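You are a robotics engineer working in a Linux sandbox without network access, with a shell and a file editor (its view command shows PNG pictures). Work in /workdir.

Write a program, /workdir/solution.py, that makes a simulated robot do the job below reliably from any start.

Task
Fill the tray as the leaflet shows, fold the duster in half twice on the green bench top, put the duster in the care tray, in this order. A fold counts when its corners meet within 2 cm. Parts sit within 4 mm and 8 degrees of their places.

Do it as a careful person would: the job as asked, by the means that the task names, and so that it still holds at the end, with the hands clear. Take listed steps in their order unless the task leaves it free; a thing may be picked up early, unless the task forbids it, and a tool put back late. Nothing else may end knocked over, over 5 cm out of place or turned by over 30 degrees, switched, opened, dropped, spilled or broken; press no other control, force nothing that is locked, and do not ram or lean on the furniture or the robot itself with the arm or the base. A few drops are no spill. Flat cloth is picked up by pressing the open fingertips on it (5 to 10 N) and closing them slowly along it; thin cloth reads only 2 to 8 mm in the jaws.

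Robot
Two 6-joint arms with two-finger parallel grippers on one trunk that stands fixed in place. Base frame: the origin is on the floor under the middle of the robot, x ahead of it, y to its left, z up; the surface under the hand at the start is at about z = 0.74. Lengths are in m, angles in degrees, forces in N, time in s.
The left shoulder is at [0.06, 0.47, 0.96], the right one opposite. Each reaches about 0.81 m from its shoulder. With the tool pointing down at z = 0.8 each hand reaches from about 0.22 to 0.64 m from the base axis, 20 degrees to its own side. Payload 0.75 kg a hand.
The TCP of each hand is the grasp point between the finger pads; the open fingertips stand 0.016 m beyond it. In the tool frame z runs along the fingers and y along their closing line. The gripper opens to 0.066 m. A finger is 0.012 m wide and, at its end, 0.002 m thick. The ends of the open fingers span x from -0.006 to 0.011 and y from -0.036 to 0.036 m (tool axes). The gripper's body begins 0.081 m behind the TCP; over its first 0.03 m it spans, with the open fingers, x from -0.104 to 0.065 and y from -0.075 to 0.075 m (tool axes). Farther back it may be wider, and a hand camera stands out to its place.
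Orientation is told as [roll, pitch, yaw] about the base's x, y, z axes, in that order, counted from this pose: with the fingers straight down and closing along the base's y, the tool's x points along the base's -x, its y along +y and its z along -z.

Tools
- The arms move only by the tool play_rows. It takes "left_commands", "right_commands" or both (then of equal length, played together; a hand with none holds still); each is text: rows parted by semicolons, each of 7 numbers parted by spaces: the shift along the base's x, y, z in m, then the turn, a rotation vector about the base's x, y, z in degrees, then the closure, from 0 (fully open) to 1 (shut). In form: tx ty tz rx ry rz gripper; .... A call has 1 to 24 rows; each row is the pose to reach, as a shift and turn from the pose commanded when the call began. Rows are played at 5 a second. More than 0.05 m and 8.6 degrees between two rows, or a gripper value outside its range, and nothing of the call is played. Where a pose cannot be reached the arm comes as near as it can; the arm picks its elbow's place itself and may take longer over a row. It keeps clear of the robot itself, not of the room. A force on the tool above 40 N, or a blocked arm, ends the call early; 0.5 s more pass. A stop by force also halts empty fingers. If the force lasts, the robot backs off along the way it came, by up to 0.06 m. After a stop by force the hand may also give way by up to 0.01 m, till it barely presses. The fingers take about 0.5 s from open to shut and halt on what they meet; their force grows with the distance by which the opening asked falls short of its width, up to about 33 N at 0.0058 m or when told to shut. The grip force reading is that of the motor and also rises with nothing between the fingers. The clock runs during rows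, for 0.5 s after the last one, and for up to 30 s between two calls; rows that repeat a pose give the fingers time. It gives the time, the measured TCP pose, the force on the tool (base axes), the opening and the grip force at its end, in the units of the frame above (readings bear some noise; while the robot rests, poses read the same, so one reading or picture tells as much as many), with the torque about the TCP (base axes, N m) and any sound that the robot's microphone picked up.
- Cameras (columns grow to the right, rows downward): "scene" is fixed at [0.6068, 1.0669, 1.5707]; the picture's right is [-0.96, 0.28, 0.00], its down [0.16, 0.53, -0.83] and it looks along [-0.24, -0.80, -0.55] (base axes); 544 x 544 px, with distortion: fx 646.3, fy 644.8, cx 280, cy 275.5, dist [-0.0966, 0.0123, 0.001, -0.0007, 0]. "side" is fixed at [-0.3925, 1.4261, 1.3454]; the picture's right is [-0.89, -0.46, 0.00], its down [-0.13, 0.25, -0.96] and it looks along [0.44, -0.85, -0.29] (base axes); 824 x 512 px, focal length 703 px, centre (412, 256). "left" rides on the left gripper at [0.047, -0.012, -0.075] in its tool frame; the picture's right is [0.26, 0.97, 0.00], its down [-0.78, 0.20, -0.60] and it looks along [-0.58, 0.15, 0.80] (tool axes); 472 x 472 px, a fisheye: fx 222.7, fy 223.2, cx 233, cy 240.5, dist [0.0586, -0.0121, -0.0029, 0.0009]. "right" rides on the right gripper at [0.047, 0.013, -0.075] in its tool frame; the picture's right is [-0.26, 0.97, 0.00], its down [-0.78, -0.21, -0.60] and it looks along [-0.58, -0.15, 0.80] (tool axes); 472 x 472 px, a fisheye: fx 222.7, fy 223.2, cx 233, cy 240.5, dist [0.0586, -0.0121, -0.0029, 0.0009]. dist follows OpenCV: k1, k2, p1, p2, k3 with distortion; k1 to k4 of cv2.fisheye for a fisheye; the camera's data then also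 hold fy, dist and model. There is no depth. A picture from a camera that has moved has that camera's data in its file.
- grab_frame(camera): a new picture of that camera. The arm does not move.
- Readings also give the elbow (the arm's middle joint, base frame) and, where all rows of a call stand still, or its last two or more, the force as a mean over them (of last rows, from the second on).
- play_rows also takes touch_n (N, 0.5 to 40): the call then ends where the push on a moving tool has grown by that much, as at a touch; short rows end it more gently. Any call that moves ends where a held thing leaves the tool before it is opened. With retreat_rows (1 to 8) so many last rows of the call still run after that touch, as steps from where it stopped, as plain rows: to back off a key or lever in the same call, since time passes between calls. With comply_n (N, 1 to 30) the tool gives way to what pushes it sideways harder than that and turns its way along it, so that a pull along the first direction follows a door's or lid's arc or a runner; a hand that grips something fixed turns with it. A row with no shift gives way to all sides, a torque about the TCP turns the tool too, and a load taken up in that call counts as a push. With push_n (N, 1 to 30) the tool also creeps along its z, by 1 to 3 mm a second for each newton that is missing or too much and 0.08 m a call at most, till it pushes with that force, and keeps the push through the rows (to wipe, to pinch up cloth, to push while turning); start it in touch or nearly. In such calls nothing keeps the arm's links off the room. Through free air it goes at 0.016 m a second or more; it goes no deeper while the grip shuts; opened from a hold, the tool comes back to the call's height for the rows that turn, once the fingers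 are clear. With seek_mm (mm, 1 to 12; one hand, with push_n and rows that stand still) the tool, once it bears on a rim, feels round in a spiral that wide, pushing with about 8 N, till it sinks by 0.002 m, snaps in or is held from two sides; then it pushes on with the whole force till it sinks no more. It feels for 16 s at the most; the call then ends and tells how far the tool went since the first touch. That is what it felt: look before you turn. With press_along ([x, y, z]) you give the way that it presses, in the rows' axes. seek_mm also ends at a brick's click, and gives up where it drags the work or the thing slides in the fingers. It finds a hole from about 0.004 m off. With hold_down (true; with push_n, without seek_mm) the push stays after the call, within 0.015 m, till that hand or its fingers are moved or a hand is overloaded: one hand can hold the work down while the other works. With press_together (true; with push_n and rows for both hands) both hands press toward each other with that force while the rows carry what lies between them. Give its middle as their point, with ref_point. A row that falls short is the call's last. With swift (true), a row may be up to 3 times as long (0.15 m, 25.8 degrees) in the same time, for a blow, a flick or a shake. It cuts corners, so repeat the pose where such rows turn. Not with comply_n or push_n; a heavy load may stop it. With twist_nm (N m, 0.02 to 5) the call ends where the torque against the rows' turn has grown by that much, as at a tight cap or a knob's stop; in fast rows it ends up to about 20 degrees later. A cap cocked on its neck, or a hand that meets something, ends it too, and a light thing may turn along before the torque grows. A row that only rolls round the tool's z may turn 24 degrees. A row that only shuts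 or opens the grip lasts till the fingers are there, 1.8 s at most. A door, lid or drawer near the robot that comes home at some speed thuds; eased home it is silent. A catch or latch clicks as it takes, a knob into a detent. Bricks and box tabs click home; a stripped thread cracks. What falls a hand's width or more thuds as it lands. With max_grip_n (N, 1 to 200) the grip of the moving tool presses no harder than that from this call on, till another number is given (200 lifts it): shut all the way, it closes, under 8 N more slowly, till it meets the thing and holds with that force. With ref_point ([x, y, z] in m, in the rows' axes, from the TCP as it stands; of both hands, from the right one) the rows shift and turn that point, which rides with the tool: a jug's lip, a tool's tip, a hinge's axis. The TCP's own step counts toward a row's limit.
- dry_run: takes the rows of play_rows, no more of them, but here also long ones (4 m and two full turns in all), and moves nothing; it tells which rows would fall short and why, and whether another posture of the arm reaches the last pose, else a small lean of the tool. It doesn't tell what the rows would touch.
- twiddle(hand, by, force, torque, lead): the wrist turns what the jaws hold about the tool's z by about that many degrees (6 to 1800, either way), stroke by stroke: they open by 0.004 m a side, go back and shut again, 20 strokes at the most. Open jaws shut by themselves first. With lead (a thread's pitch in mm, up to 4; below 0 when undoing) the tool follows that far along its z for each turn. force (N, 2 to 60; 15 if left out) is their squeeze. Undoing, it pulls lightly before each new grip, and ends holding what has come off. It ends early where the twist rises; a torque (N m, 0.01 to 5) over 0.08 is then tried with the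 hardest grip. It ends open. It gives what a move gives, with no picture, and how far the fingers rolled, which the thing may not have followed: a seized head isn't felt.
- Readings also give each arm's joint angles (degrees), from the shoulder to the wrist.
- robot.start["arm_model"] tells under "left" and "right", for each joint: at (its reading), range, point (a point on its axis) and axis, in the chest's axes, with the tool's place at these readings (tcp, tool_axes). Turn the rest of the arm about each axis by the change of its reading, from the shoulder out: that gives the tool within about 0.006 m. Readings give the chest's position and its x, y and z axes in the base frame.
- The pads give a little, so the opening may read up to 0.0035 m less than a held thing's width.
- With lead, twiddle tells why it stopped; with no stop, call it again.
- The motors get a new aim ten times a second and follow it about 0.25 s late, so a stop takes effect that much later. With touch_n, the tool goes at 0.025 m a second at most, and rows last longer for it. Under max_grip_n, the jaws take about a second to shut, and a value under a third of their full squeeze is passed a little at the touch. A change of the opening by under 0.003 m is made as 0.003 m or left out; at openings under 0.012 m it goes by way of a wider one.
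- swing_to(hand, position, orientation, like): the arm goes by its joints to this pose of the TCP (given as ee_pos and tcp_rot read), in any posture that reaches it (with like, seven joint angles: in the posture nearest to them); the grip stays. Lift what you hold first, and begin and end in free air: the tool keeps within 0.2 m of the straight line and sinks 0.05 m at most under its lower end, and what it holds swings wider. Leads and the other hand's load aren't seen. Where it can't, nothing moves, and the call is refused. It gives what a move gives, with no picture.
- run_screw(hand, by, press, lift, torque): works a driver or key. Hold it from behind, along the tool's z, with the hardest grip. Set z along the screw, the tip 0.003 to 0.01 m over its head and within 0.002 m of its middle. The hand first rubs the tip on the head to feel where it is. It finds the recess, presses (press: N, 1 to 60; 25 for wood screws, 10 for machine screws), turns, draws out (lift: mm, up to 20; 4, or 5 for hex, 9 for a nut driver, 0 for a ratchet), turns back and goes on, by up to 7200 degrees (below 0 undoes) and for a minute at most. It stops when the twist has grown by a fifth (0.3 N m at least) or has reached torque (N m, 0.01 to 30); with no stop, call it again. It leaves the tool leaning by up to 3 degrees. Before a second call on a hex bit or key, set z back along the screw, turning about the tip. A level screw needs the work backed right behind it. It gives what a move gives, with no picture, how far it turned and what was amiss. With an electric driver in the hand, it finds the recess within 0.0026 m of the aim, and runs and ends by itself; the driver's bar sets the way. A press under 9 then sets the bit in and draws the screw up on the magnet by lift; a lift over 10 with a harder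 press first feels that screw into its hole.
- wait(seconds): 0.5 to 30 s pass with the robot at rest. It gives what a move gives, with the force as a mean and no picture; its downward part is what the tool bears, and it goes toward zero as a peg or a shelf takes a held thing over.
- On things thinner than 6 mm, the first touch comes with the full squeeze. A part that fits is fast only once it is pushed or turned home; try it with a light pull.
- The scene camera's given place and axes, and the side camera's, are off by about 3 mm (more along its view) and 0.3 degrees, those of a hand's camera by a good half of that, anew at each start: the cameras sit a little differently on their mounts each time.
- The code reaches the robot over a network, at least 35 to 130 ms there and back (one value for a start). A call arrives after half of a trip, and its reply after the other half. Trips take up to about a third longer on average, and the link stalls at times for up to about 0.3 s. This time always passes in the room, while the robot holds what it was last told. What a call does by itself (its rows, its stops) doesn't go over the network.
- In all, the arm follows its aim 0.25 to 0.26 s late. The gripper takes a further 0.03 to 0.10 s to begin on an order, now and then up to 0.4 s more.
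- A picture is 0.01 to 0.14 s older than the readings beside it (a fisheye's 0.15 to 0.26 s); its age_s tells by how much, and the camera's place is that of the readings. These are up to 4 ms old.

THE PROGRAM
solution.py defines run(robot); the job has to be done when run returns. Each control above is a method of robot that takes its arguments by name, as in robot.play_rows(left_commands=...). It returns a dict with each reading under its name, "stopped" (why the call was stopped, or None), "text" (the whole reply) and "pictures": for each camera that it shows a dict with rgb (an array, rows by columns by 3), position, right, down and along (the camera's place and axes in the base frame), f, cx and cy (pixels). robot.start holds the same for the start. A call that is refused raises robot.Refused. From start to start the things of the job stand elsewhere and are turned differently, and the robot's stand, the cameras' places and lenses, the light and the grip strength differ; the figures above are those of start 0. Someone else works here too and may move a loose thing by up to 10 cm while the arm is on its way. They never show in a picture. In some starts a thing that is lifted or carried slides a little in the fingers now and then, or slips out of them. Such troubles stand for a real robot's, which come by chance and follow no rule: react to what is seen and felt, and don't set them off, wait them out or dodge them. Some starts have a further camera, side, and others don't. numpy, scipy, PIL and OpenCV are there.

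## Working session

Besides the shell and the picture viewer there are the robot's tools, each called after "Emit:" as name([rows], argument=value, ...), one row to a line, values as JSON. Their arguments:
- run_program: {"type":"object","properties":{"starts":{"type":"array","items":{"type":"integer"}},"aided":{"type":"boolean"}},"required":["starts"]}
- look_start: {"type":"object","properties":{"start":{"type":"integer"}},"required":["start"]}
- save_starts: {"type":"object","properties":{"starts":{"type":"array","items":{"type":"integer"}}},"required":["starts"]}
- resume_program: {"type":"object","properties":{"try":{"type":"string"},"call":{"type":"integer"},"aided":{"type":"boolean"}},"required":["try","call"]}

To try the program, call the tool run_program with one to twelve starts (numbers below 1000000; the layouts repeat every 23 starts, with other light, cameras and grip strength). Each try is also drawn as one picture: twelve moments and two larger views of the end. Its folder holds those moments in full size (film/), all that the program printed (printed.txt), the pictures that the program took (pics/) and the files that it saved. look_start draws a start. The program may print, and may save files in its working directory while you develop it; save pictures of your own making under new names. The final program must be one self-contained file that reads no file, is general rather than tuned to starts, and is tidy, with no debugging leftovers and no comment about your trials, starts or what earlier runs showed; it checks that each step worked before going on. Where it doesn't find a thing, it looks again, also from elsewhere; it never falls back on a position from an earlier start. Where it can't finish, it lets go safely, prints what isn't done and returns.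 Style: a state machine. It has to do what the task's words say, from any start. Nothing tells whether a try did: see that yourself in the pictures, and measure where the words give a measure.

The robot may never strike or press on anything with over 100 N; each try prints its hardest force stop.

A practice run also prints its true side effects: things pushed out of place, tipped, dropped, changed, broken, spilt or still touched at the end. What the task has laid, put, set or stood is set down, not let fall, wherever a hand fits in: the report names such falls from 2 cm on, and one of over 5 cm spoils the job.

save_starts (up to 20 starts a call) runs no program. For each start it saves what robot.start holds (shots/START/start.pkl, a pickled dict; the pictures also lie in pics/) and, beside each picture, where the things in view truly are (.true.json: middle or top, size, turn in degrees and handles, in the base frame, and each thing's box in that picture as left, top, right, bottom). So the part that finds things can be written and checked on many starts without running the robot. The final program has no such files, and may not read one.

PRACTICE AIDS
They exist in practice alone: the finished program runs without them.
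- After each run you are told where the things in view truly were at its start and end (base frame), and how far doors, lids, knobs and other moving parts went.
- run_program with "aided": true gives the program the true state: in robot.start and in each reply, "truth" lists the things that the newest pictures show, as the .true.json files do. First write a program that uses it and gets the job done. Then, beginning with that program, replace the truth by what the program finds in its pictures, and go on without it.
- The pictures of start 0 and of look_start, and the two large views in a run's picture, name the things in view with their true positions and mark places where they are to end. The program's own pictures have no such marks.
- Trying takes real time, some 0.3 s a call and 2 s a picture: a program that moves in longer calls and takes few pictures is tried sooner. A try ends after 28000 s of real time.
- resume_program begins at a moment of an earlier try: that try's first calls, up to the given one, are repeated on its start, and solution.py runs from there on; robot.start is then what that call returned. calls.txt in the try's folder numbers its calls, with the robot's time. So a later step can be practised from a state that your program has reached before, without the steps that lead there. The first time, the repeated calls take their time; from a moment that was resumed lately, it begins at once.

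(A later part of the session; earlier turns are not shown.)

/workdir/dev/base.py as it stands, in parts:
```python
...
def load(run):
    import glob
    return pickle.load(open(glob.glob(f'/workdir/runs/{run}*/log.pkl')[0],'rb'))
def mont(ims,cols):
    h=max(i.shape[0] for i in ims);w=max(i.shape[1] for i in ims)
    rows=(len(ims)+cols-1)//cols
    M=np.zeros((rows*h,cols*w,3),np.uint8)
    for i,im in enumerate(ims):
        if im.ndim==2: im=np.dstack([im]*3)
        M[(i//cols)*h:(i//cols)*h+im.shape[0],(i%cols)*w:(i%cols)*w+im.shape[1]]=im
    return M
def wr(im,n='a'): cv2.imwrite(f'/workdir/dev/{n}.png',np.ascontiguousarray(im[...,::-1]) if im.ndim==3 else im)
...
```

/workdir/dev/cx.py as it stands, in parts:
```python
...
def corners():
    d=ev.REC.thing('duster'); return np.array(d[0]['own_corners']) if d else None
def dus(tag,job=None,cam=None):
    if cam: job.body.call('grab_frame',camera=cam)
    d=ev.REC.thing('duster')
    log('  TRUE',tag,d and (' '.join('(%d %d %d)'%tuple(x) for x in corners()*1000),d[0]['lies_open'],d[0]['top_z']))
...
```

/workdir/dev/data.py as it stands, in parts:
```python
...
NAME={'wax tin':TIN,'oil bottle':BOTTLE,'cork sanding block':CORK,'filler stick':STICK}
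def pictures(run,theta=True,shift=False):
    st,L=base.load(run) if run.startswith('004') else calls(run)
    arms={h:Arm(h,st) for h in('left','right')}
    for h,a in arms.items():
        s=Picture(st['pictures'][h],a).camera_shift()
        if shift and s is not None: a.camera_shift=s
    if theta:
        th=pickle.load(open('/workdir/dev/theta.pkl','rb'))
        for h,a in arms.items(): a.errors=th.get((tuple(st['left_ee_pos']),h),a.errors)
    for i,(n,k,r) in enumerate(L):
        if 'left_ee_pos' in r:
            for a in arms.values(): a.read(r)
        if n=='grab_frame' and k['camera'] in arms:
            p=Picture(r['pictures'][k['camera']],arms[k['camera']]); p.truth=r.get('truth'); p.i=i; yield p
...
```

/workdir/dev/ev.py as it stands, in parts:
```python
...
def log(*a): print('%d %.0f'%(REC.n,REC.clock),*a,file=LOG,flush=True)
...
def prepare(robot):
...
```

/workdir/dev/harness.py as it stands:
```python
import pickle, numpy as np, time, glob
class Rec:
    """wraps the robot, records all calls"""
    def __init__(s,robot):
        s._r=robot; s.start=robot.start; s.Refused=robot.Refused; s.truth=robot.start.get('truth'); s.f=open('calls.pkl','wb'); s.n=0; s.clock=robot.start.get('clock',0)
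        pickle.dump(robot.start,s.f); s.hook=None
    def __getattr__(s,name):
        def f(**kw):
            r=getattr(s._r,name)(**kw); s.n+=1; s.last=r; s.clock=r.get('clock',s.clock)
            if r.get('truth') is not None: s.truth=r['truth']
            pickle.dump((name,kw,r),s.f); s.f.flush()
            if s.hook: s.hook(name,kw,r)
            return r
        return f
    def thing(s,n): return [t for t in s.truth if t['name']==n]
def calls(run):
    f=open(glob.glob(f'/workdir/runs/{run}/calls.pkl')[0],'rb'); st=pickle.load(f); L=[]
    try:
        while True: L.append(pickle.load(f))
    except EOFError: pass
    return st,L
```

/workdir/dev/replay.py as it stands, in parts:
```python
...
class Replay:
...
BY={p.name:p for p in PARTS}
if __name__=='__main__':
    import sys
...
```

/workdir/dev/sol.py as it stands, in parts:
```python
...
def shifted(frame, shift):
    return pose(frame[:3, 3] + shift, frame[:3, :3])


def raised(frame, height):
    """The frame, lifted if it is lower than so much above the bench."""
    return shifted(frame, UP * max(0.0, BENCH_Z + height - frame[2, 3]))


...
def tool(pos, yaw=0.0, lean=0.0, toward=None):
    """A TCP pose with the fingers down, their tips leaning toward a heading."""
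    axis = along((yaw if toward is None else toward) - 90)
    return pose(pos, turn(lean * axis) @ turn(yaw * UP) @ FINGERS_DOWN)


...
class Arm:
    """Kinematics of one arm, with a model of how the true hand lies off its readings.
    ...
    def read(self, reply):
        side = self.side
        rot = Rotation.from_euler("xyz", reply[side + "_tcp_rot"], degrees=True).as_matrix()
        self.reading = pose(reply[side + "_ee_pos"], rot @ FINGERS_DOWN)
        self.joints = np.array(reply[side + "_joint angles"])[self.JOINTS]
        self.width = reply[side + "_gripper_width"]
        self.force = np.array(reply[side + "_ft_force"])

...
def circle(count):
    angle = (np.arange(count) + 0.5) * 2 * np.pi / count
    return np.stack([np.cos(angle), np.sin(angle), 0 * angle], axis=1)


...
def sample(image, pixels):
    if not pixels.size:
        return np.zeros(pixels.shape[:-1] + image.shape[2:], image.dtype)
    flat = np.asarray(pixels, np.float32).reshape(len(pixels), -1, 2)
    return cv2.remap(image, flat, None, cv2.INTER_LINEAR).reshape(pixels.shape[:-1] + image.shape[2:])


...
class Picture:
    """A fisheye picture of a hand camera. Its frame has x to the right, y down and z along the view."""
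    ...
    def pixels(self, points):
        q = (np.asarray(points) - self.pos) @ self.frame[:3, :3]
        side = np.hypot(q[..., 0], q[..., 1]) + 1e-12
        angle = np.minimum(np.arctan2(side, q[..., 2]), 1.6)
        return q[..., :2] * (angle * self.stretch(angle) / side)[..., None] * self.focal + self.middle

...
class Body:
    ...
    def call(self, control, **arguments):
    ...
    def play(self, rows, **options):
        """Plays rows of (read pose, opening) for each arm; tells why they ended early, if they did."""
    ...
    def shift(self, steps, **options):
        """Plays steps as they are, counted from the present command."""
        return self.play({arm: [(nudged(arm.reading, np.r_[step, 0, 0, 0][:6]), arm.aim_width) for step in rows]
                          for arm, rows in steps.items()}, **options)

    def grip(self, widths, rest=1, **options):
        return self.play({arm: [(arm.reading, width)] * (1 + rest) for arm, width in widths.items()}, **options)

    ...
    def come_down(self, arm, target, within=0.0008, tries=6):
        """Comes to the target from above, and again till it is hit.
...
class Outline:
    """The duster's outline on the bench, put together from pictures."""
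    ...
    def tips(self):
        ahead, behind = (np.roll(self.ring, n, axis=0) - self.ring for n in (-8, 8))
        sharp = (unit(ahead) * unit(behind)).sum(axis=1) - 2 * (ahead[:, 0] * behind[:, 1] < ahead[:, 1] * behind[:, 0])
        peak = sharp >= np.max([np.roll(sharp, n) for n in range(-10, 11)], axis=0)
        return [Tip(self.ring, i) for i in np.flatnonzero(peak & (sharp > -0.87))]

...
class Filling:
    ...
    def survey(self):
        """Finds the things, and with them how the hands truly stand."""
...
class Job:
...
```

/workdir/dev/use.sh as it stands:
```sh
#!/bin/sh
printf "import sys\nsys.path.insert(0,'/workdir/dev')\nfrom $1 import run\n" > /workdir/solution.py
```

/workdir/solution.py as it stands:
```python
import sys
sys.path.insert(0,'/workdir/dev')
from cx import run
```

Emit:
run_program(starts=[0,2,5,9,12,13,16,18], aided=true)

```text
start 0: the program crashed; ended at 314 s after 154 calls; force stops 0; side effects: care cloth on the floor; picture: runs/014_start0/film.png
truly, at the start (base frame, m): wax tin middle [0.338, 0.373, 0.755], turned -179.0 degrees; oil bottle middle [0.436, 0.051, 0.782], turned -117.0 degrees; cork sanding block middle [0.385, 0.289, 0.757], turned -34.0 degrees; filler stick middle [0.327, 0.159, 0.766], turned 64.0 degrees; filler stick middle [0.399, 0.103, 0.766], turned 143.0 degrees; duster middle [0.587, 0.19, 0.762], its own corners [[0.561, 0.305, 0.745], [0.565, 0.2, 0.741], [0.689, 0.135, 0.741], [0.544, 0.22, 0.779]], 20% lying open; green bench top top [0.608, -0.05, 0.74], turned -90.0 degrees; care tray top [0.391, -0.375, 0.744], turned -90.0 degrees; care tray middle [0.428, -0.375, 0.755], turned -90.0 degrees; leaflet middle [0.753, -0.193, 0.873], turned -91.0 degrees
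truly, at the end (base frame, m): wax tin middle [0.495, 0.749, 0.755], turned -160.0 degrees; oil bottle middle [0.306, 0.745, 0.782], turned -67.0 degrees; cork sanding block middle [0.446, 0.734, 0.757], turned -8.0 degrees; filler stick middle [0.354, 0.743, 0.766], turned 113.0 degrees; filler stick middle [0.486, -0.053, 0.748], turned -128.0 degrees; duster middle [0.274, -0.048, 0.014], its own corners [[0.339, -0.193, 0.002], [0.303, -0.176, 0.001], [0.244, 0.073, 0.001], [0.305, 0.07, 0.009]], 35% lying open; green bench top top [0.608, -0.05, 0.74], turned -90.0 degrees; care tray top [0.391, -0.375, 0.744], turned -90.0 degrees
Traceback (most recent call last):
  File "/workdir/dev/cx.py", line 53, in run
    if k==0: crumple(job)
             ~~~~~~~^^^^^
  File "/workdir/dev/cx.py", line 48, in crumple
    f.release([b.left]); o.middle=q
                                  ^
UnboundLocalError: cannot access local variable 'q' where it is not associated with a value

start 2: the program ran to its end; ended at 625 s after 268 calls; force stops 0; side effects: none; picture: runs/014_start2/film.png
truly, at the start (base frame, m): wax tin middle [0.373, 0.182, 0.755], turned -125.0 degrees; oil bottle middle [0.438, 0.375, 0.782], turned 150.0 degrees; cork sanding block middle [0.313, 0.087, 0.757], turned -139.0 degrees; filler stick middle [0.493, 0.36, 0.766], turned 43.0 degrees; filler stick middle [0.366, 0.28, 0.766], turned -172.0 degrees; duster middle [0.561, 0.245, 0.756], its own corners [[0.537, 0.364, 0.743], [0.53, 0.267, 0.744], [0.646, 0.152, 0.741], [0.54, 0.263, 0.787]], 20% lying open; green bench top top [0.608, -0.05, 0.74], turned -90.0 degrees; care tray top [0.391, -0.375, 0.744], turned -90.0 degrees
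truly, at the end (base frame, m): wax tin middle [0.497, 0.742, 0.755], turned -82.0 degrees; oil bottle middle [0.3, 0.746, 0.782], turned 164.0 degrees; cork sanding block middle [0.435, 0.722, 0.757], turned -80.0 degrees; filler stick middle [0.542, 0.387, 0.748], turned 84.0 degrees; filler stick middle [0.393, 0.261, 0.748], turned -123.0 degrees; duster middle [0.491, 0.033, 0.746], its own corners [[0.379, 0.196, 0.742], [0.394, -0.067, 0.75], [0.539, -0.09, 0.777], [0.565, 0.112, 0.741]], 69% lying open; green bench top top [0.608, -0.05, 0.74], turned -90.0 degrees; care tray top [0.391, -0.375, 0.744], turned -90.0 degrees; leaflet middle [0.795, -0.157, 0.873], turned -103.0 degrees; care tray middle [0.428, -0.375, 0.755], turned -90.0 degrees
truly, parts that move: sample box lid flap turns from 90 (shut) to 0 (open) degrees: 0 at the start, 0 to 0 on the way, 0 at the end; sample box right lid wing turns from 90 (shut) to 0 (open) degrees: 0 at the start, 0 to 0 on the way, 0 at the end; sample box lid turns from 90 (shut) to 0 (open) degrees: 0 at the start, 0 to 0 on the way, 0 at the end; sample box left lid wing turns from 90 (shut) to 0 (open) degrees: 0 at the start, 0 to 0 on the way, 0 at the end

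start 5: the program crashed; ended at 354 s after 163 calls; force stops 0; side effects: none; picture: runs/014_start5/film.png
truly, at the start (base frame, m): wax tin middle [0.328, 0.086, 0.755], turned -137.0 degrees; oil bottle middle [0.344, 0.163, 0.782], turned -65.0 degrees; cork sanding block middle [0.467, 0.436, 0.757], turned -168.0 degrees; filler stick middle [0.378, 0.436, 0.766], turned -162.0 degrees; filler stick middle [0.29, 0.248, 0.766], turned 22.0 degrees; duster middle [0.551, 0.197, 0.758], its own corners [[0.481, 0.305, 0.747], [0.525, 0.213, 0.741], [0.676, 0.129, 0.741], [0.496, 0.192, 0.764]], 21% lying open; green bench top top [0.608, -0.05, 0.74], turned -90.0 degrees; care tray top [0.391, -0.375, 0.744], turned -90.0 degrees
truly, at the end (base frame, m): wax tin middle [0.562, 0.785, 0.755], turned -35.0 degrees; oil bottle middle [0.302, 0.746, 0.782], turned -18.0 degrees; cork sanding block middle [0.47, 0.734, 0.757], turned -165.0 degrees; filler stick middle [0.353, 0.748, 0.766], turned -161.0 degrees; filler stick middle [0.398, 0.745, 0.766], turned 67.0 degrees; duster middle [0.333, -0.003, 0.749], its own corners [[0.334, 0.148, 0.752], [0.318, 0.12, 0.742], [0.367, -0.144, 0.742], [0.303, -0.128, 0.741]], 26% lying open; green bench top top [0.608, -0.05, 0.74], turned -90.0 degrees; care tray top [0.391, -0.375, 0.744], turned -90.0 degrees
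Traceback (most recent call last):
  File "/workdir/dev/cx.py", line 53, in run
    if k==0: crumple(job)
             ~~~~~~~^^^^^
  File "/workdir/dev/cx.py", line 48, in crumple
    f.release([b.left]); o.middle=q
                                  ^
UnboundLocalError: cannot access local variable 'q' where it is not associated with a value

start 9: the program ran to its end; ended at 643 s after 277 calls; force stops 1, the hardest at 46 N; side effects: none; picture: runs/014_start9/film.png
truly, at the start (base frame, m): wax tin middle [0.381, 0.256, 0.755], turned 148.0 degrees; oil bottle middle [0.391, 0.086, 0.782], turned 21.0 degrees; cork sanding block middle [0.298, 0.06, 0.757], turned 57.0 degrees; filler stick middle [0.42, -0.165, 0.766], turned -80.0 degrees; filler stick middle [0.332, 0.17, 0.766], turned 156.0 degrees; duster middle [0.497, -0.047, 0.757], its own corners [[0.455, 0.065, 0.741], [0.479, -0.041, 0.741], [0.611, -0.126, 0.741], [0.416, -0.08, 0.741]], 27% lying open; green bench top top [0.608, -0.25, 0.74], turned -90.0 degrees; care tray top [0.391, -0.575, 0.744], turned -90.0 degrees
truly, at the end (base frame, m): wax tin middle [0.499, 0.747, 0.755], turned -177.0 degrees; oil bottle middle [0.297, 0.751, 0.782], turned 63.0 degrees; cork sanding block middle [0.247, -0.105, 0.762], turned -117.0 degrees; filler stick middle [0.369, -0.33, 0.748], turned -51.0 degrees; filler stick middle [0.406, 0.747, 0.766], turned -155.0 degrees; duster middle [0.386, 0.054, 0.753], its own corners [[0.369, 0.23, 0.769], [0.436, 0.031, 0.758], [0.428, -0.06, 0.742], [0.381, 0.061, 0.741]], 32% lying open; green bench top top [0.608, -0.25, 0.74], turned -90.0 degrees; care tray top [0.391, -0.575, 0.744], turned -90.0 degrees; care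 tray middle [0.428, -0.575, 0.755], turned -90.0 degrees; leaflet middle [0.725, -0.483, 0.873], turned -99.0 degrees

start 12: the program ran to its end; ended at 560 s after 253 calls; force stops 0; side effects: none; picture: runs/014_start12/film.png
truly, at the start (base frame, m): wax tin middle [0.403, 0.401, 0.755], turned 11.0 degrees; oil bottle middle [0.42, 0.073, 0.782], turned 129.0 degrees; cork sanding block middle [0.39, 0.154, 0.757], turned -96.0 degrees; filler stick middle [0.329, -0.009, 0.766], turned -48.0 degrees; filler stick middle [0.29, 0.257, 0.766], turned -122.0 degrees; duster middle [0.545, 0.223, 0.759], its own corners [[0.529, 0.342, 0.741], [0.517, 0.245, 0.741], [0.643, 0.135, 0.741], [0.479, 0.232, 0.769]], 22% lying open; green bench top top [0.608, -0.05, 0.74], turned -90.0 degrees; care tray top [0.391, -0.375, 0.744], turned -90.0 degrees; care tray middle [0.428, -0.375, 0.755], turned -90.0 degrees; leaflet middle [0.751, -0.102, 0.873], turned -93.0 degrees
truly, at the end (base frame, m): wax tin middle [0.506, 0.736, 0.755], turned 23.0 degrees; oil bottle middle [0.312, 0.737, 0.782], turned -170.0 degrees; cork sanding block middle [0.457, 0.736, 0.757], turned -53.0 degrees; filler stick middle [0.37, 0.737, 0.766], turned 13.0 degrees; filler stick middle [0.413, 0.736, 0.766], turned -80.0 degrees; duster middle [0.372, 0.033, 0.752], its own corners [[0.453, 0.141, 0.75], [0.3, 0.11, 0.742], [0.338, -0.097, 0.741], [0.373, -0.097, 0.753]], 31% lying open; green bench top top [0.608, -0.05, 0.74], turned -90.0 degrees; care tray top [0.391, -0.375, 0.744], turned -90.0 degrees

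start 13: the program crashed; ended at 363 s after 163 calls; force stops 0; side effects: none; picture: runs/014_start13/film.png
truly, at the start (base frame, m): wax tin middle [0.318, 0.249, 0.755], turned -8.0 degrees; oil bottle middle [0.447, 0.267, 0.782], turned -110.0 degrees; cork sanding block middle [0.393, 0.355, 0.757], turned -79.0 degrees; filler stick middle [0.312, 0.167, 0.766], turned -40.0 degrees; filler stick middle [0.337, 0.315, 0.766], turned 32.0 degrees; duster middle [0.56, 0.233, 0.756], its own corners [[0.552, 0.359, 0.742], [0.55, 0.266, 0.741], [0.66, 0.135, 0.741], [0.498, 0.244, 0.741]], 27% lying open; green bench top top [0.608, -0.05, 0.74], turned -90.0 degrees; care tray top [0.391, -0.375, 0.744], turned -90.0 degrees
truly, at the end (base frame, m): wax tin middle [0.498, 0.742, 0.755], turned 33.0 degrees; oil bottle middle [0.301, 0.742, 0.782], turned -83.0 degrees; cork sanding block middle [0.442, 0.728, 0.757], turned -59.0 degrees; filler stick middle [0.298, 0.446, 0.748], turned 58.0 degrees; filler stick middle [0.333, 0.548, 0.748], turned 58.0 degrees; duster middle [0.349, -0.002, 0.756], its own corners [[0.354, -0.049, 0.755], [0.364, -0.06, 0.765], [0.4, 0.152, 0.751], [0.395, 0.034, 0.742]], 26% lying open; green bench top top [0.608, -0.05, 0.74], turned -90.0 degrees; care tray top [0.391, -0.375, 0.744], turned -90.0 degrees
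truly, parts that move: sample box lid flap turns from 90 (shut) to 0 (open) degrees: 0 at the start, 0 to 0 on the way, 0 at the end; sample box right lid wing turns from 90 (shut) to 0 (open) degrees: 0 at the start, 0 to 0 on the way, 0 at the end; sample box lid turns from 90 (shut) to 0 (open) degrees: 0 at the start, 0 to 0 on the way, 0 at the end; sample box left lid wing turns from 90 (shut) to 0 (open) degrees: 0 at the start, 0 to 0 on the way, 0 at the end
Traceback (most recent call last):
  File "/workdir/dev/cx.py", line 53, in run
    if k==0: crumple(job)
             ~~~~~~~^^^^^
  File "/workdir/dev/cx.py", line 48, in crumple
    f.release([b.left]); o.middle=q
                                  ^
UnboundLocalError: cannot access local variable 'q' where it is not associated with a value

start 16: the program ran to its end; ended at 543 s after 249 calls; force stops 1, the hardest at 42 N; side effects: care wax on the floor; care oil on the floor; care block on the floor; care stick1 on the floor; care stick2 on the floor; picture: runs/014_start16/film.png
truly, at the start (base frame, m): wax tin middle [0.475, 0.373, 0.755], turned 98.0 degrees; oil bottle middle [0.3, 0.422, 0.782], turned 46.0 degrees; cork sanding block middle [0.464, 0.051, 0.757], turned 84.0 degrees; filler stick middle [0.329, 0.297, 0.766], turned -160.0 degrees; filler stick middle [0.374, 0.332, 0.766], turned -61.0 degrees; duster middle [0.634, 0.284, 0.757], its own corners [[0.609, 0.411, 0.741], [0.626, 0.295, 0.741], [0.717, 0.174, 0.741], [0.576, 0.278, 0.741]], 22% lying open; green bench top top [0.658, 0.0, 0.74], turned -90.0 degrees; care tray top [0.441, -0.325, 0.744], turned -90.0 degrees; care tray middle [0.478, -0.325, 0.755], turned -90.0 degrees
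truly, at the end (base frame, m): wax tin middle [0.502, 0.908, 0.015], turned 109.0 degrees; oil bottle middle [0.295, 0.521, 0.017], turned -1.0 degrees; cork sanding block middle [0.627, 2.017, 0.017], turned -58.0 degrees; filler stick middle [0.338, 0.673, 0.008], turned 171.0 degrees; filler stick middle [0.397, 0.646, 0.011], turned -15.0 degrees; duster middle [0.38, -0.047, 0.75], its own corners [[0.415, 0.033, 0.747], [0.421, -0.172, 0.742], [0.335, -0.069, 0.741], [0.296, 0.082, 0.762]], 34% lying open; green bench top top [0.658, 0.0, 0.74], turned -90.0 degrees; care tray top [0.449, -0.338, 0.744], turned -90.0 degrees; care tray middle [0.486, -0.337, 0.755], turned -90.0 degrees

start 18: the program crashed; ended at 233 s after 121 calls; force stops 0; side effects: care wax on the floor; care oil on the floor; care block on the floor; care stick1 on the floor; care stick2 on the floor; picture: runs/014_start18/film.png
truly, at the start (base frame, m): wax tin middle [0.368, 0.408, 0.755], turned -96.0 degrees; oil bottle middle [0.346, 0.13, 0.782], turned -23.0 degrees; cork sanding block middle [0.338, 0.247, 0.757], turned 40.0 degrees; filler stick middle [0.299, 0.314, 0.766], turned 37.0 degrees; filler stick middle [0.279, 0.468, 0.766], turned 74.0 degrees; duster middle [0.536, 0.296, 0.758], its own corners [[0.494, 0.418, 0.744], [0.522, 0.317, 0.741], [0.634, 0.192, 0.741], [0.489, 0.293, 0.784]], 20% lying open; green bench top top [0.608, 0.05, 0.74], turned -90.0 degrees; care tray top [0.391, -0.275, 0.744], turned -90.0 degrees; care tray middle [0.428, -0.275, 0.755], turned -90.0 degrees
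truly, at the end (base frame, m): wax tin middle [0.502, 0.749, 0.015], turned -84.0 degrees; oil bottle middle [0.247, 0.743, 0.017], turned 92.0 degrees; cork sanding block middle [0.436, 0.742, 0.017], turned 79.0 degrees; filler stick middle [0.34, 0.712, 0.008], turned 153.0 degrees; filler stick middle [0.4, 0.747, 0.026], turned 74.0 degrees; duster middle [0.32, 0.031, 0.751], its own corners [[0.369, -0.001, 0.759], [0.37, 0.077, 0.742], [0.365, 0.202, 0.741], [0.335, -0.069, 0.744]], 30% lying open; green bench top top [0.608, 0.05, 0.74], turned -90.0 degrees; care tray top [0.391, -0.275, 0.744], turned -90.0 degrees; care tray middle [0.428, -0.275, 0.755], turned -90.0 degrees
Traceback (most recent call last):
  File "/workdir/dev/cx.py", line 53, in run
    if k==0: crumple(job)
             ~~~~~~~^^^^^
  File "/workdir/dev/cx.py", line 48, in crumple
    f.release([b.left]); o.middle=q
                                  ^
UnboundLocalError: cannot access local variable 'q' where it is not associated with a value
```

```bash
cd /workdir; for s in 0 2 5 12; do echo == $s; grep -v come_down runs/014_start$s/log.txt | cut -c1-190 | sed -n 3,48p; done
```

```text
== 0
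50 95 place [408.5065   0.     740.    ]
50 95 SPREAD
53 99   TRUE look ('(561 305 745) (565 200 741) (689 135 741) (544 220 779)', 0.2, 0.805)
53 99    look area 0.19 stray 20 quad [566.0233 112.8983 693.6102  85.05   573.5754 319.7893 540.9943 204.8821]
53 99    spread left[576.0735 281.7074]
53 99 DRAG
59 113      stop stopped in row 5 (left hand): the force on the tool changed by as much as was asked; the commanded pose now li
61 122    pinch left 3.5
65 136 SPREAD
71 141   TRUE look ('(366 250 741) (373 92 748) (303 -10 742) (288 49 752)', 0.26, 0.78)
71 141    look area 0.27 stray 28 quad [260.7637  -8.2015 374.3558  -1.6324 390.3712 262.8201 297.4488 180.4979]
71 141    spread left[370.5129   8.7019]
71 141 DRAG
76 155      stop stopped in row 4 (left hand): the force on the tool changed by as much as was asked; the commanded pose now li
78 160    pinch left 2.3
82 173 SPREAD
85 176   TRUE look ('(377 -57 741) (398 -25 744) (378 77 760) (312 165 741)', 0.33, 0.776)
85 176    look area 0.35 stray 36 quad [381.3359 -73.1883 504.1836  45.9341 370.5233 228.8878 300.3592 120.2639]
85 176    spread left[373.0539 208.3045] right[384.6538 -41.6448]
85 176 HANG
89 184      stop stopped in row 4 (left hand): the force on the tool changed by as much as was asked; the commanded pose now li
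90 192      stop stopped in row 7 (left hand): the held thing left the tool; the commanded pose is now the measured one
92 196    pinch left 2.1
95 202      stop stopped in row 5 (right hand): the force on the tool changed by as much as was asked; the commanded pose now l
97 206 SETBACK the fingers did not catch the duster
99 209 SPREAD
102 211   TRUE look ('(374 -62 741) (392 -28 742) (419 90 741) (302 201 741)', 0.38, 0.768)
102 211    look area 0.40 stray 38 quad [372.3099 -76.0923 499.7754  33.9449 398.7803 225.9312 274.398  182.4303]
102 211    spread left[317.7913 187.1175] right[379.7115 -45.3992]
102 211 HANG
106 221      stop stopped in row 4 (left hand): the force on the tool changed by as much as was asked; the commanded pose now li
108 230    pinch left 1.6
112 238      stop stopped in row 4 (right hand): the force on the tool changed by as much as was asked; the commanded pose now l
114 247    pinch right 2.1
119 260 SPREAD
125 266   TRUE look ('(517 -128 754) (281 -128 741) (264 147 741) (520 133 757)', 0.85, 0.763)
125 266    look area 0.90 stray 13 quad [ 288.6048 -141.9994  537.8544 -142.0012  528.0312  148.5634  262.212   145.3766]
125 266    spread left[279.3268 131.9573] right[ 297.8124 -120.7413]
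125 266 HANG
129 276      stop stopped in row 5 (left hand): the force on the tool changed by as much as was asked; the commanded pose now li
131 280    pinch left 1.6
134 286      stop stopped in row 4 (right hand): the force on the tool changed by as much as was asked; the commanded pose now l
136 290    pinch right 1.6
137 294 SETBACK right hand out of reach, approached as far as the arm can: row 20 (row 20: joint 6 at its end (1 is at the shoulder); short by 0.002 m and 10.0 degree
139 297 SPREAD
140 299 SETBACK right hand out of reach, approached as far as the arm can: row 2 (row 2: joint 6 at its end (1 is at the shoulder); short by 0.011 m and 7.0 degrees)
== 2
41 67      stop stopped in row 3 (left hand): the held thing left the tool; the commanded pose is now the measured one
50 88 place [449.   0. 740.]
50 88 SPREAD
53 92   TRUE look ('(535 345 741) (531 267 745) (646 152 741) (540 263 787)', 0.19, 0.788)
53 92    look area 0.19 stray 21 quad [579.1391 103.6113 640.5331 140.2669 557.4259 411.9718 524.3461 239.6793]
53 92    spread left[555.1094 338.951 ]
53 92 DRAG
58 103      stop stopped in row 5 (left hand): the force on the tool changed by as much as was asked; the commanded pose now li
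59 106      stop stopped in row 7 (left hand): the held thing left the tool; the commanded pose is now the measured one
61 112    pinch left 1.6
65 126 SPREAD
71 130   TRUE look ('(408 205 741) (460 -52 741) (408 -115 741) (452 48 742)', 0.41, 0.791)
71 130    look area 0.42 stray 39 quad [ 311.9151  -50.2444  481.0125 -161.9117  451.0302  193.571   391.3177  246.5871]
71 130    spread right[408.1209 -99.3906]
71 130 DRAG
77 144      stop stopped in row 5 (right hand): the force on the tool changed by as much as was asked; the commanded pose now l
79 158    pinch right 1.6
83 171 SPREAD
86 174   TRUE look ('(402 170 741) (440 -36 741) (418 -227 748) (436 27 753)', 0.53, 0.779)
86 174    look area 0.55 stray 37 quad [ 354.2355 -147.9602  423.5339 -245.5506  521.1158   49.2114  340.7269  247.0114]
86 174    spread left[498.8508   8.4786] right[ 419.804  -213.4923]
86 174 HANG
90 183      stop stopped in row 4 (left hand): the force on the tool changed by as much as was asked; the commanded pose now li
92 192    pinch left 2.4
95 197      stop stopped in row 5 (right hand): the force on the tool changed by as much as was asked; the commanded pose now l
97 207    pinch right 1.6
99 213      stop stopped in row 4 (right hand): the force on the tool changed by as much as was asked; the commanded pose now l
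102 220 SPREAD
105 223   TRUE look ('(435 180 741) (534 75 741) (604 -119 749) (373 -12 744)', 0.66, 0.766)
105 223    look area 0.70 stray 29 quad [ 390.1385  -46.7508  637.494  -142.7354  572.3669  190.9502  406.826   215.0386]
105 223    spread left[395.5189  -5.3824] right[ 597.9224 -111.5815]
105 223 HANG
109 232      stop stopped in row 5 (left hand): the force on the tool changed by as much as was asked; the commanded pose now li
111 242    pinch left 2.2
115 251      stop stopped in row 4 (right hand): the force on the tool changed by as much as was asked; the commanded pose now l
117 260    pinch right 1.9
122 274 SPREAD
128 280   TRUE look ('(327 180 745) (294 -98 741) (576 -144 741) (585 124 758)', 0.96, 0.758)
128 280    look area 1.02 stray 16 quad [ 299.419  -101.232   584.9468 -150.6627  617.2446  144.833   327.3388  187.2847]
128 280    spread left[395.5189  -5.3824] right[ 597.9224 -111.5815]
128 280 FLAT True
134 293      stop stopped in row 4 (left hand): the force on the tool changed by as much as was asked; the commanded pose now li
136 298    pinch left 10.5
139 306 SPREAD
142 309   TRUE look ('(459 -17 741) (454 -4 758) (478 -27 741) (513 105 746)', 0.24, 0.822)
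142 309    look area 0.24 stray 21 quad [441.9016  -8.6166 572.2607 -24.2852 586.9757 120.4919 418.9291 135.0808]
== 5
50 96 place [449.   0. 740.]
50 96 SPREAD
53 99   TRUE look ('(481 305 747) (525 213 741) (676 129 741) (496 192 764)', 0.21, 0.803)
53 99    look area 0.20 stray 16 quad [617.4528  69.5081 679.2698 114.5577 478.9904 344.811  504.0567 194.8243]
53 99    spread left[501.1591 287.5685]
53 99 DRAG
59 114      stop stopped in row 4 (left hand): the force on the tool changed by as much as was asked; the commanded pose now li
61 124    pinch left 2.8
65 138 SPREAD
71 143   TRUE look ('(415 229 741) (432 88 741) (372 -83 741) (350 24 741)', 0.36, 0.786)
71 143    look area 0.36 stray 33 quad [ 335.2482 -103.4634  480.9593  -28.3399  415.9468  254.974   343.0222  118.1107]
71 143    spread left[443.8152 204.8479] right[468.9505 -19.2235]
71 143 HANG
75 153      stop stopped in row 4 (left hand): the force on the tool changed by as much as was asked; the commanded pose now li
77 163    pinch left 1.8
81 172      stop stopped in row 5 (right hand): the force on the tool changed by as much as was asked; the commanded pose now l
83 182    pinch right 1.4
88 195 SPREAD
91 198   TRUE look ('(544 172 749) (375 101 743) (468 -178 741) (472 -65 741)', 0.61, 0.769)
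91 198    look area 0.65 stray 14 quad [ 466.9503 -180.8156  600.4605 -128.6702  594.0149  176.6811  378.6623  100.6701]
91 198    spread left[396.394   91.3089] right[ 478.8809 -161.7881]
91 198 HANG
95 209      stop stopped in row 4 (left hand): the force on the tool changed by as much as was asked; the commanded pose now li
97 219    pinch left 1.8
101 228      stop stopped in row 5 (right hand): the force on the tool changed by as much as was asked; the commanded pose now l
103 234    pinch right 1.4
108 247 SPREAD
114 252   TRUE look ('(307 165 741) (559 134 760) (546 -131 747) (304 -124 741)', 0.87, 0.765)
114 252    look area 0.92 stray 10 quad [ 304.7571 -126.4514  566.8413 -142.0838  574.3708  151.2199  310.4839  161.0381]
114 252    spread left[567.2895 139.0326] right[ 553.4591 -127.9005]
114 252 HANG
118 261      stop stopped in row 4 (left hand): the force on the tool changed by as much as was asked; the commanded pose now li
120 266    pinch left 1.8
124 274      stop stopped in row 4 (right hand): the force on the tool changed by as much as was asked; the commanded pose now l
126 289 SETBACK the fingers did not catch the duster
128 292 SPREAD
134 297   TRUE look ('(321 153 741) (565 128 763) (562 -125 742) (328 -136 741)', 0.86, 0.77)
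134 297    look area 0.90 stray 10 quad [ 328.9008 -139.4615  583.4765 -144.1879  581.5467  150.939   322.5539  147.232 ]
134 297    spread left[338.4397 137.0372] right[ 344.0266 -122.6721]
134 297 HANG
138 308      stop stopped in row 5 (left hand): the force on the tool changed by as much as was asked; the commanded pose now li
140 313    pinch left 1.8
143 320      stop stopped in row 5 (right hand): the force on the tool changed by as much as was asked; the commanded pose now l
145 328    pinch right 2.1
146 332 SETBACK right hand out of reach, approached as far as the arm can: row 18 (row 18: joint 6 at its end (1 is at the shoulder); short by 0.002 m and 8.0 degrees
148 336 SPREAD
== 12
50 96 place [449.   0. 740.]
50 96 SPREAD
53 100   TRUE look ('(529 342 741) (517 245 741) (643 135 741) (479 232 769)', 0.22, 0.803)
53 100    look area 0.22 stray 21 quad [566.4415  98.7318 630.9044 138.6482 524.8728 373.3834 483.7142 213.7732]
53 100    spread left[619.034  158.9771]
53 100 DRAG
58 113      stop stopped in row 4 (left hand): the force on the tool changed by as much as was asked; the commanded pose now li
60 118 SETBACK the fingers did not catch the duster
62 122 SPREAD
65 125   TRUE look ('(528 341 743) (517 244 741) (659 131 741) (475 211 741)', 0.29, 0.791)
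65 125    look area 0.29 stray 24 quad [562.2045  85.104  652.4939 140.1708 518.1816 366.3451 475.7206 163.952 ]
65 125    spread left[634.6773 156.4739]
65 125 DRAG
72 143      stop stopped in row 4 (left hand): the force on the tool changed by as much as was asked; the commanded pose now li
74 148 SETBACK the fingers did not catch the duster
76 151 SPREAD
79 154   TRUE look ('(527 340 744) (518 242 741) (669 136 741) (479 203 741)', 0.3, 0.791)
79 154    look area 0.29 stray 23 quad [572.0888  80.9861 665.2603 138.0078 516.6676 363.4249 483.1526 163.0335]
79 154    spread left[644.5145 155.8942]
79 154 DRAG
84 166      stop stopped in row 4 (left hand): the force on the tool changed by as much as was asked; the commanded pose now li
86 171 SETBACK the fingers did not catch the duster
88 174 SPREAD
91 178   TRUE look ('(523 336 744) (518 240 741) (685 138 741) (486 190 741)', 0.31, 0.789)
91 178    look area 0.31 stray 25 quad [560.0246  75.251  688.6664 130.9093 503.3864 372.3815 510.9942 147.0358]
91 178    spread left[524.2829 326.8941]
91 178 DRAG
97 192      stop stopped in row 4 (left hand): the force on the tool changed by as much as was asked; the commanded pose now li
99 202    pinch left 1.4
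103 216 SPREAD
106 219   TRUE look ('(439 195 748) (523 -49 741) (418 -148 741) (484 -39 741)', 0.44, 0.795)
106 219    look area 0.45 stray 36 quad [ 323.9641  -79.243   412.1717 -142.6364  530.3426   17.0774  430.2986  233.2169]
106 219    spread left[431.7645 191.1792] right[507.2978 -31.0004]
106 219 HANG
110 227      stop stopped in row 5 (left hand): the force on the tool changed by as much as was asked; the commanded pose now li
112 237    pinch left 2.2
116 245      stop stopped in row 4 (right hand): the force on the tool changed by as much as was asked; the commanded pose now l
118 249 SETBACK the fingers did not catch the duster
120 253 SPREAD
123 256   TRUE look ('(431 221 741) (541 -24 741) (423 -140 741) (488 -27 742)', 0.48, 0.791)
123 256    look area 0.49 stray 35 quad [ 328.8267  -76.5248  418.2252 -127.1172  542.8475   27.4497  413.752   247.8003]
123 256    spread left[419.0929 209.0062] right[521.8111 -12.9709]
123 256 HANG
127 264      stop stopped in row 5 (left hand): the force on the tool changed by as much as was asked; the commanded pose now li
129 274    pinch left 1.9
133 282      stop stopped in row 4 (right hand): the force on the tool changed by as much as was asked; the commanded pose now l
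```

```bash
cd /workdir; cat > dev/tops.py <<'EOF'
"""tops.py cols run:n,n -> top-down maps of the looks that ended at call n (all looks if 'all')"""
import sys,re
from data import *
from base import mont,wr
class Run:
    def __init__(s,run):
        s.name=run; s.st,s.L=calls(run); s.arms={h:Arm(h,s.st) for h in('left','right')}
        f=f'/workdir/runs/{run}/cal.pkl'
        try:
            for h,(e,c) in pickle.load(open(f,'rb')).items(): s.arms[h].errors,s.arms[h].camera_shift=e,c
        except FileNotFoundError:
            from replay import Replay,Stop
            job=Job(Replay(run)); job.filling.survey(); s.arms={a.side:a for a in job.body.arms}
            pickle.dump({h:(a.errors,a.camera_shift) for h,a in s.arms.items()},open(f,'wb'))
        s.log=open(f'/workdir/runs/{run}/log.txt').read().splitlines()
    def pic(s,n):
        for name,k,r in s.L[n-1::-1]:
            if 'left_ee_pos' in r:
                for a in s.arms.values(): a.read(r)
                break
        name,k,r=s.L[n-1]; p=Picture(r['pictures'][k['camera']],s.arms[k['camera']]); p.truth=r.get('truth'); p.i=n
        d=[t for t in p.truth or [] if t['name']=='duster']; p.corners=np.array(d[0]['own_corners']) if d else None
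        return p
    def group(s,n):
        P=[]
        while s.L[n-1][0]=='grab_frame' or (s.L[n-2][0]=='grab_frame' and s.L[n-3][0]=='grab_frame'):
            if s.L[n-1][0]=='grab_frame' and s.L[n-1][1]['camera'] in s.arms: P.append(s.pic(n))
            n-=1
        return P
    def looks(s): return [int(l.split()[0]) for l in s.log if ' look area' in l]
def top(P,mid,half=0.2,res=0.001,z=0.741):
    X,Y=np.meshgrid(np.arange(half,-half,-res)+mid[0],np.arange(half,-half,-res)+mid[1],indexing='ij'); G=np.dstack([X,Y,0*X+z])
    W=0;I=0
    for p in P:
        u=p.pixels(G); w=(sample(p.open,u)+1e-4)*(0.3/np.linalg.norm(G-p.pos,axis=2))**30; W=W+w; I=I+w[...,None]*sample(p.rgb,u)
    return np.uint8(I/W[...,None]),lambda q:(int((mid[1]+half-q[1])/res),int((mid[0]+half-q[0])/res))
def show(R,n,half=0.2,res=0.001,mid=None):
    P=R.group(n); o=Outline(P); im,px=top(P,o.middle if mid is None else mid,half,res)
    for q in o.ring[::2]: cv2.circle(im,px(q),0,(255,0,0),-1)
    for t in o.tips(): cv2.putText(im,'%d'%(t.odds*100),px(t.pos),0,0.45,(255,255,255),1)
    c=[p.corners for p in P if p.corners is not None]
    for q in (c[0] if c else []): cv2.circle(im,px(q),3,(0,0,255),-1)
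    cv2.putText(im,f'{R.name[9:]}:{n}',(3,14),0,0.5,(255,0,255),2); return im
if __name__=='__main__':
    cols=int(sys.argv[1]); ims=[]
    for a in sys.argv[2:]:
        run,idx=a.split(':'); R=Run(run.replace('s','_start'))
        for n in (R.looks()[:int(idx[3:] or 99)] if idx.startswith('all') else eval('['+idx+']')): ims.append(show(R,n,res=0.4*cols/1600))
    wr(mont(ims,cols))
EOF
cd dev; python3 tops.py 5 014s0:all5 014s2:all5 014s5:all5 014s12:all5
```

```text
(no output)
```

View /workdir/dev/a.png

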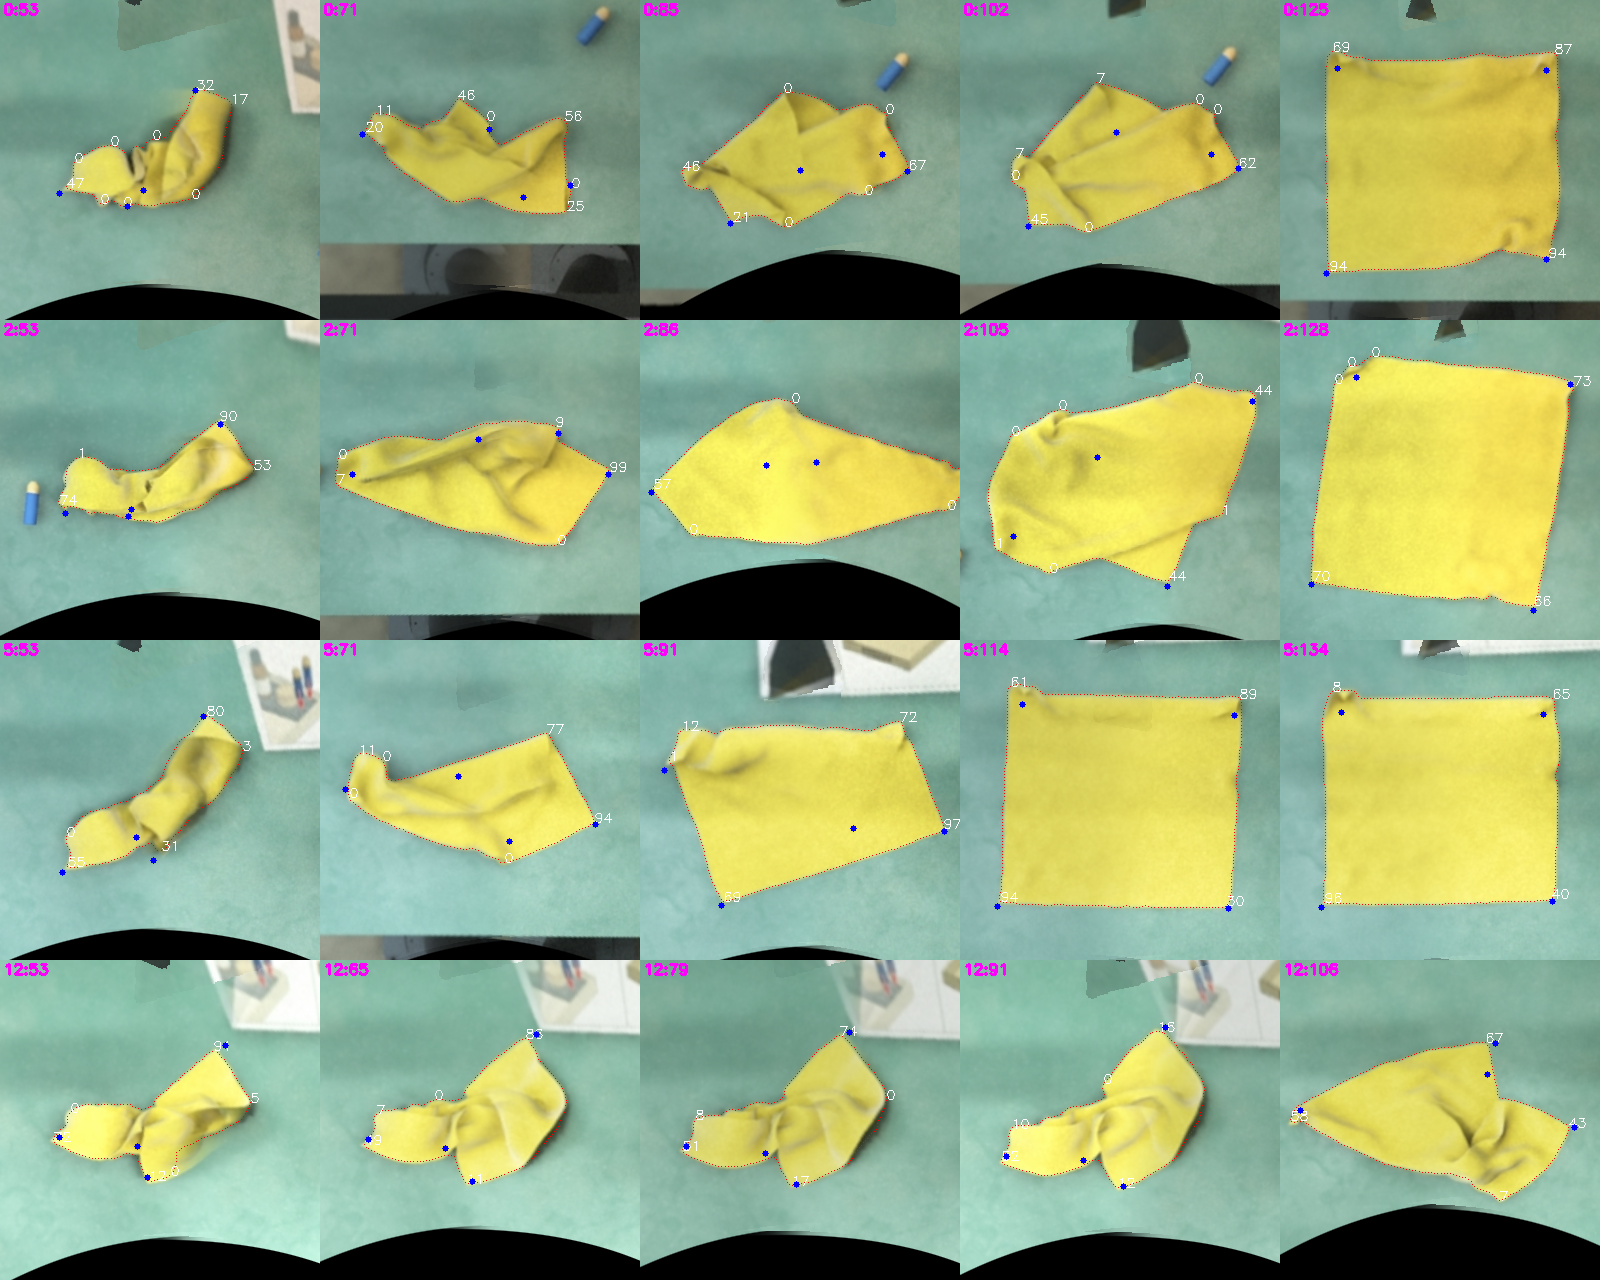

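```bash
cd /workdir; cat > dev/rs.py <<'EOF'
"""resumed experiments: the calibration comes from the earlier try"""
from cx import *
import pickle
def resume(robot,run):
    st=calls(run)[0]
    for k in ('arm_model','chest position','chest axes'): robot.start.setdefault(k,st[k])
    job=prepare(robot)
    for h,(e,c) in pickle.load(open(f'/workdir/runs/{run}/cal.pkl','rb')).items():
        a=getattr(job.body,h); a.errors,a.camera_shift=e,c
    return job
EOF
cat > dev/e1.py <<'EOF'
from rs import *
def run(robot):
    job=resume(robot,'014_start5'); b=job.body; f=job.folding; L,R=b.left,b.right
    def shot(t): b.call('grab_frame',camera='right'); log(t,'w %.1f'%(L.width*1e3),L.pos*1e3,L.force); 
    for name,w,out in (('scoop',0.03,0.008),('ridge',0.024,-0.005),('scoop small',0.022,0.008)):
        dus('before',job,'scene'); c=corners(); c=c[0]
        p=at(c[:2]+[w/2-out,-0.012]); h=tool(p+UP*TIP,-90,0)
        b.go({L:[raised(L.pose,0.1),(shifted(h,UP*0.04),w)],R:[raised(R.pose,0.12),tool(at(p[:2]+[0,-0.13],0.055),90,38)]},rest=1)
        b.come_down(L,shifted(h,UP*0.014),within=0.002,tries=3)
        b.shift({L:[-UP*d for d in np.arange(0.005,0.04,0.005)]},touch_n=4); shot(name+' touch')
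        for a,e in ((w,w*0.6),(w*0.6,w*0.3),(w*0.3,0)):
            for _ in range(3):
                if not b.play({L:[(L.reading,x) for x in np.r_[np.linspace(L.width,e,4)[1:],e]]},push_n=6): break
            shot('closing')
        b.shift({L:[UP*0.01,UP*0.02,UP*0.04]}); shot('lifted'); dus('lifted')
        b.shift({L:[-UP*d for d in np.arange(0.005,0.06,0.005)]},touch_n=3); b.grip({L:0.012},rest=2); shot('opened')
        b.shift({L:[np.array([-0.012*k,0,0.008+0.006*k]) for k in range(1,4)]}); shot('wiped')
        b.shift({L:[UP*0.03,UP*0.06]}); shot('away'); dus('after')
EOF
dev/use.sh e1
```

```text
(no output)
```

Emit:
resume_program(try="014_start5", call=114, aided=true)

```text
start 5: the program ran to its end; ended at 321 s after 62 calls; force stops 0; side effects: none; picture: runs/015_start5/film.png
truly, at the start (base frame, m): wax tin middle [0.328, 0.086, 0.755], turned -137.0 degrees; oil bottle middle [0.344, 0.163, 0.782], turned -65.0 degrees; cork sanding block middle [0.467, 0.436, 0.757], turned -168.0 degrees; filler stick middle [0.378, 0.436, 0.766], turned -162.0 degrees; filler stick middle [0.29, 0.248, 0.766], turned 22.0 degrees; duster middle [0.551, 0.197, 0.758], its own corners [[0.481, 0.305, 0.747], [0.525, 0.213, 0.741], [0.676, 0.129, 0.741], [0.496, 0.192, 0.764]], 21% lying open; green bench top top [0.608, -0.05, 0.74], turned -90.0 degrees; care tray top [0.391, -0.375, 0.744], turned -90.0 degrees
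truly, at the end (base frame, m): wax tin middle [0.562, 0.785, 0.755], turned -35.0 degrees; oil bottle middle [0.302, 0.746, 0.782], turned -18.0 degrees; cork sanding block middle [0.47, 0.734, 0.757], turned -165.0 degrees; filler stick middle [0.353, 0.748, 0.766], turned -161.0 degrees; filler stick middle [0.398, 0.745, 0.766], turned 67.0 degrees; duster middle [0.421, 0.029, 0.742], its own corners [[0.281, 0.168, 0.754], [0.525, 0.158, 0.76], [0.53, -0.109, 0.746], [0.288, -0.113, 0.741]], 86% lying open; green bench top top [0.608, -0.05, 0.74], turned -90.0 degrees; care tray top [0.391, -0.375, 0.744], turned -90.0 degrees; care tray middle [0.428, -0.375, 0.755], turned -90.0 degrees
truly, parts that move: sample box lid flap turns from 90 (shut) to 0 (open) degrees: 0 at the start, 0 to 0 on the way, 0 at the end; sample box right lid wing turns from 90 (shut) to 0 (open) degrees: 0 at the start, 0 to 0 on the way, 0 at the end; sample box lid turns from 90 (shut) to 0 (open) degrees: 0 at the start, 0 to 0 on the way, 0 at the end; sample box left lid wing turns from 90 (shut) to 0 (open) degrees: 0 at the start, 0 to 0 on the way, 0 at the end
```

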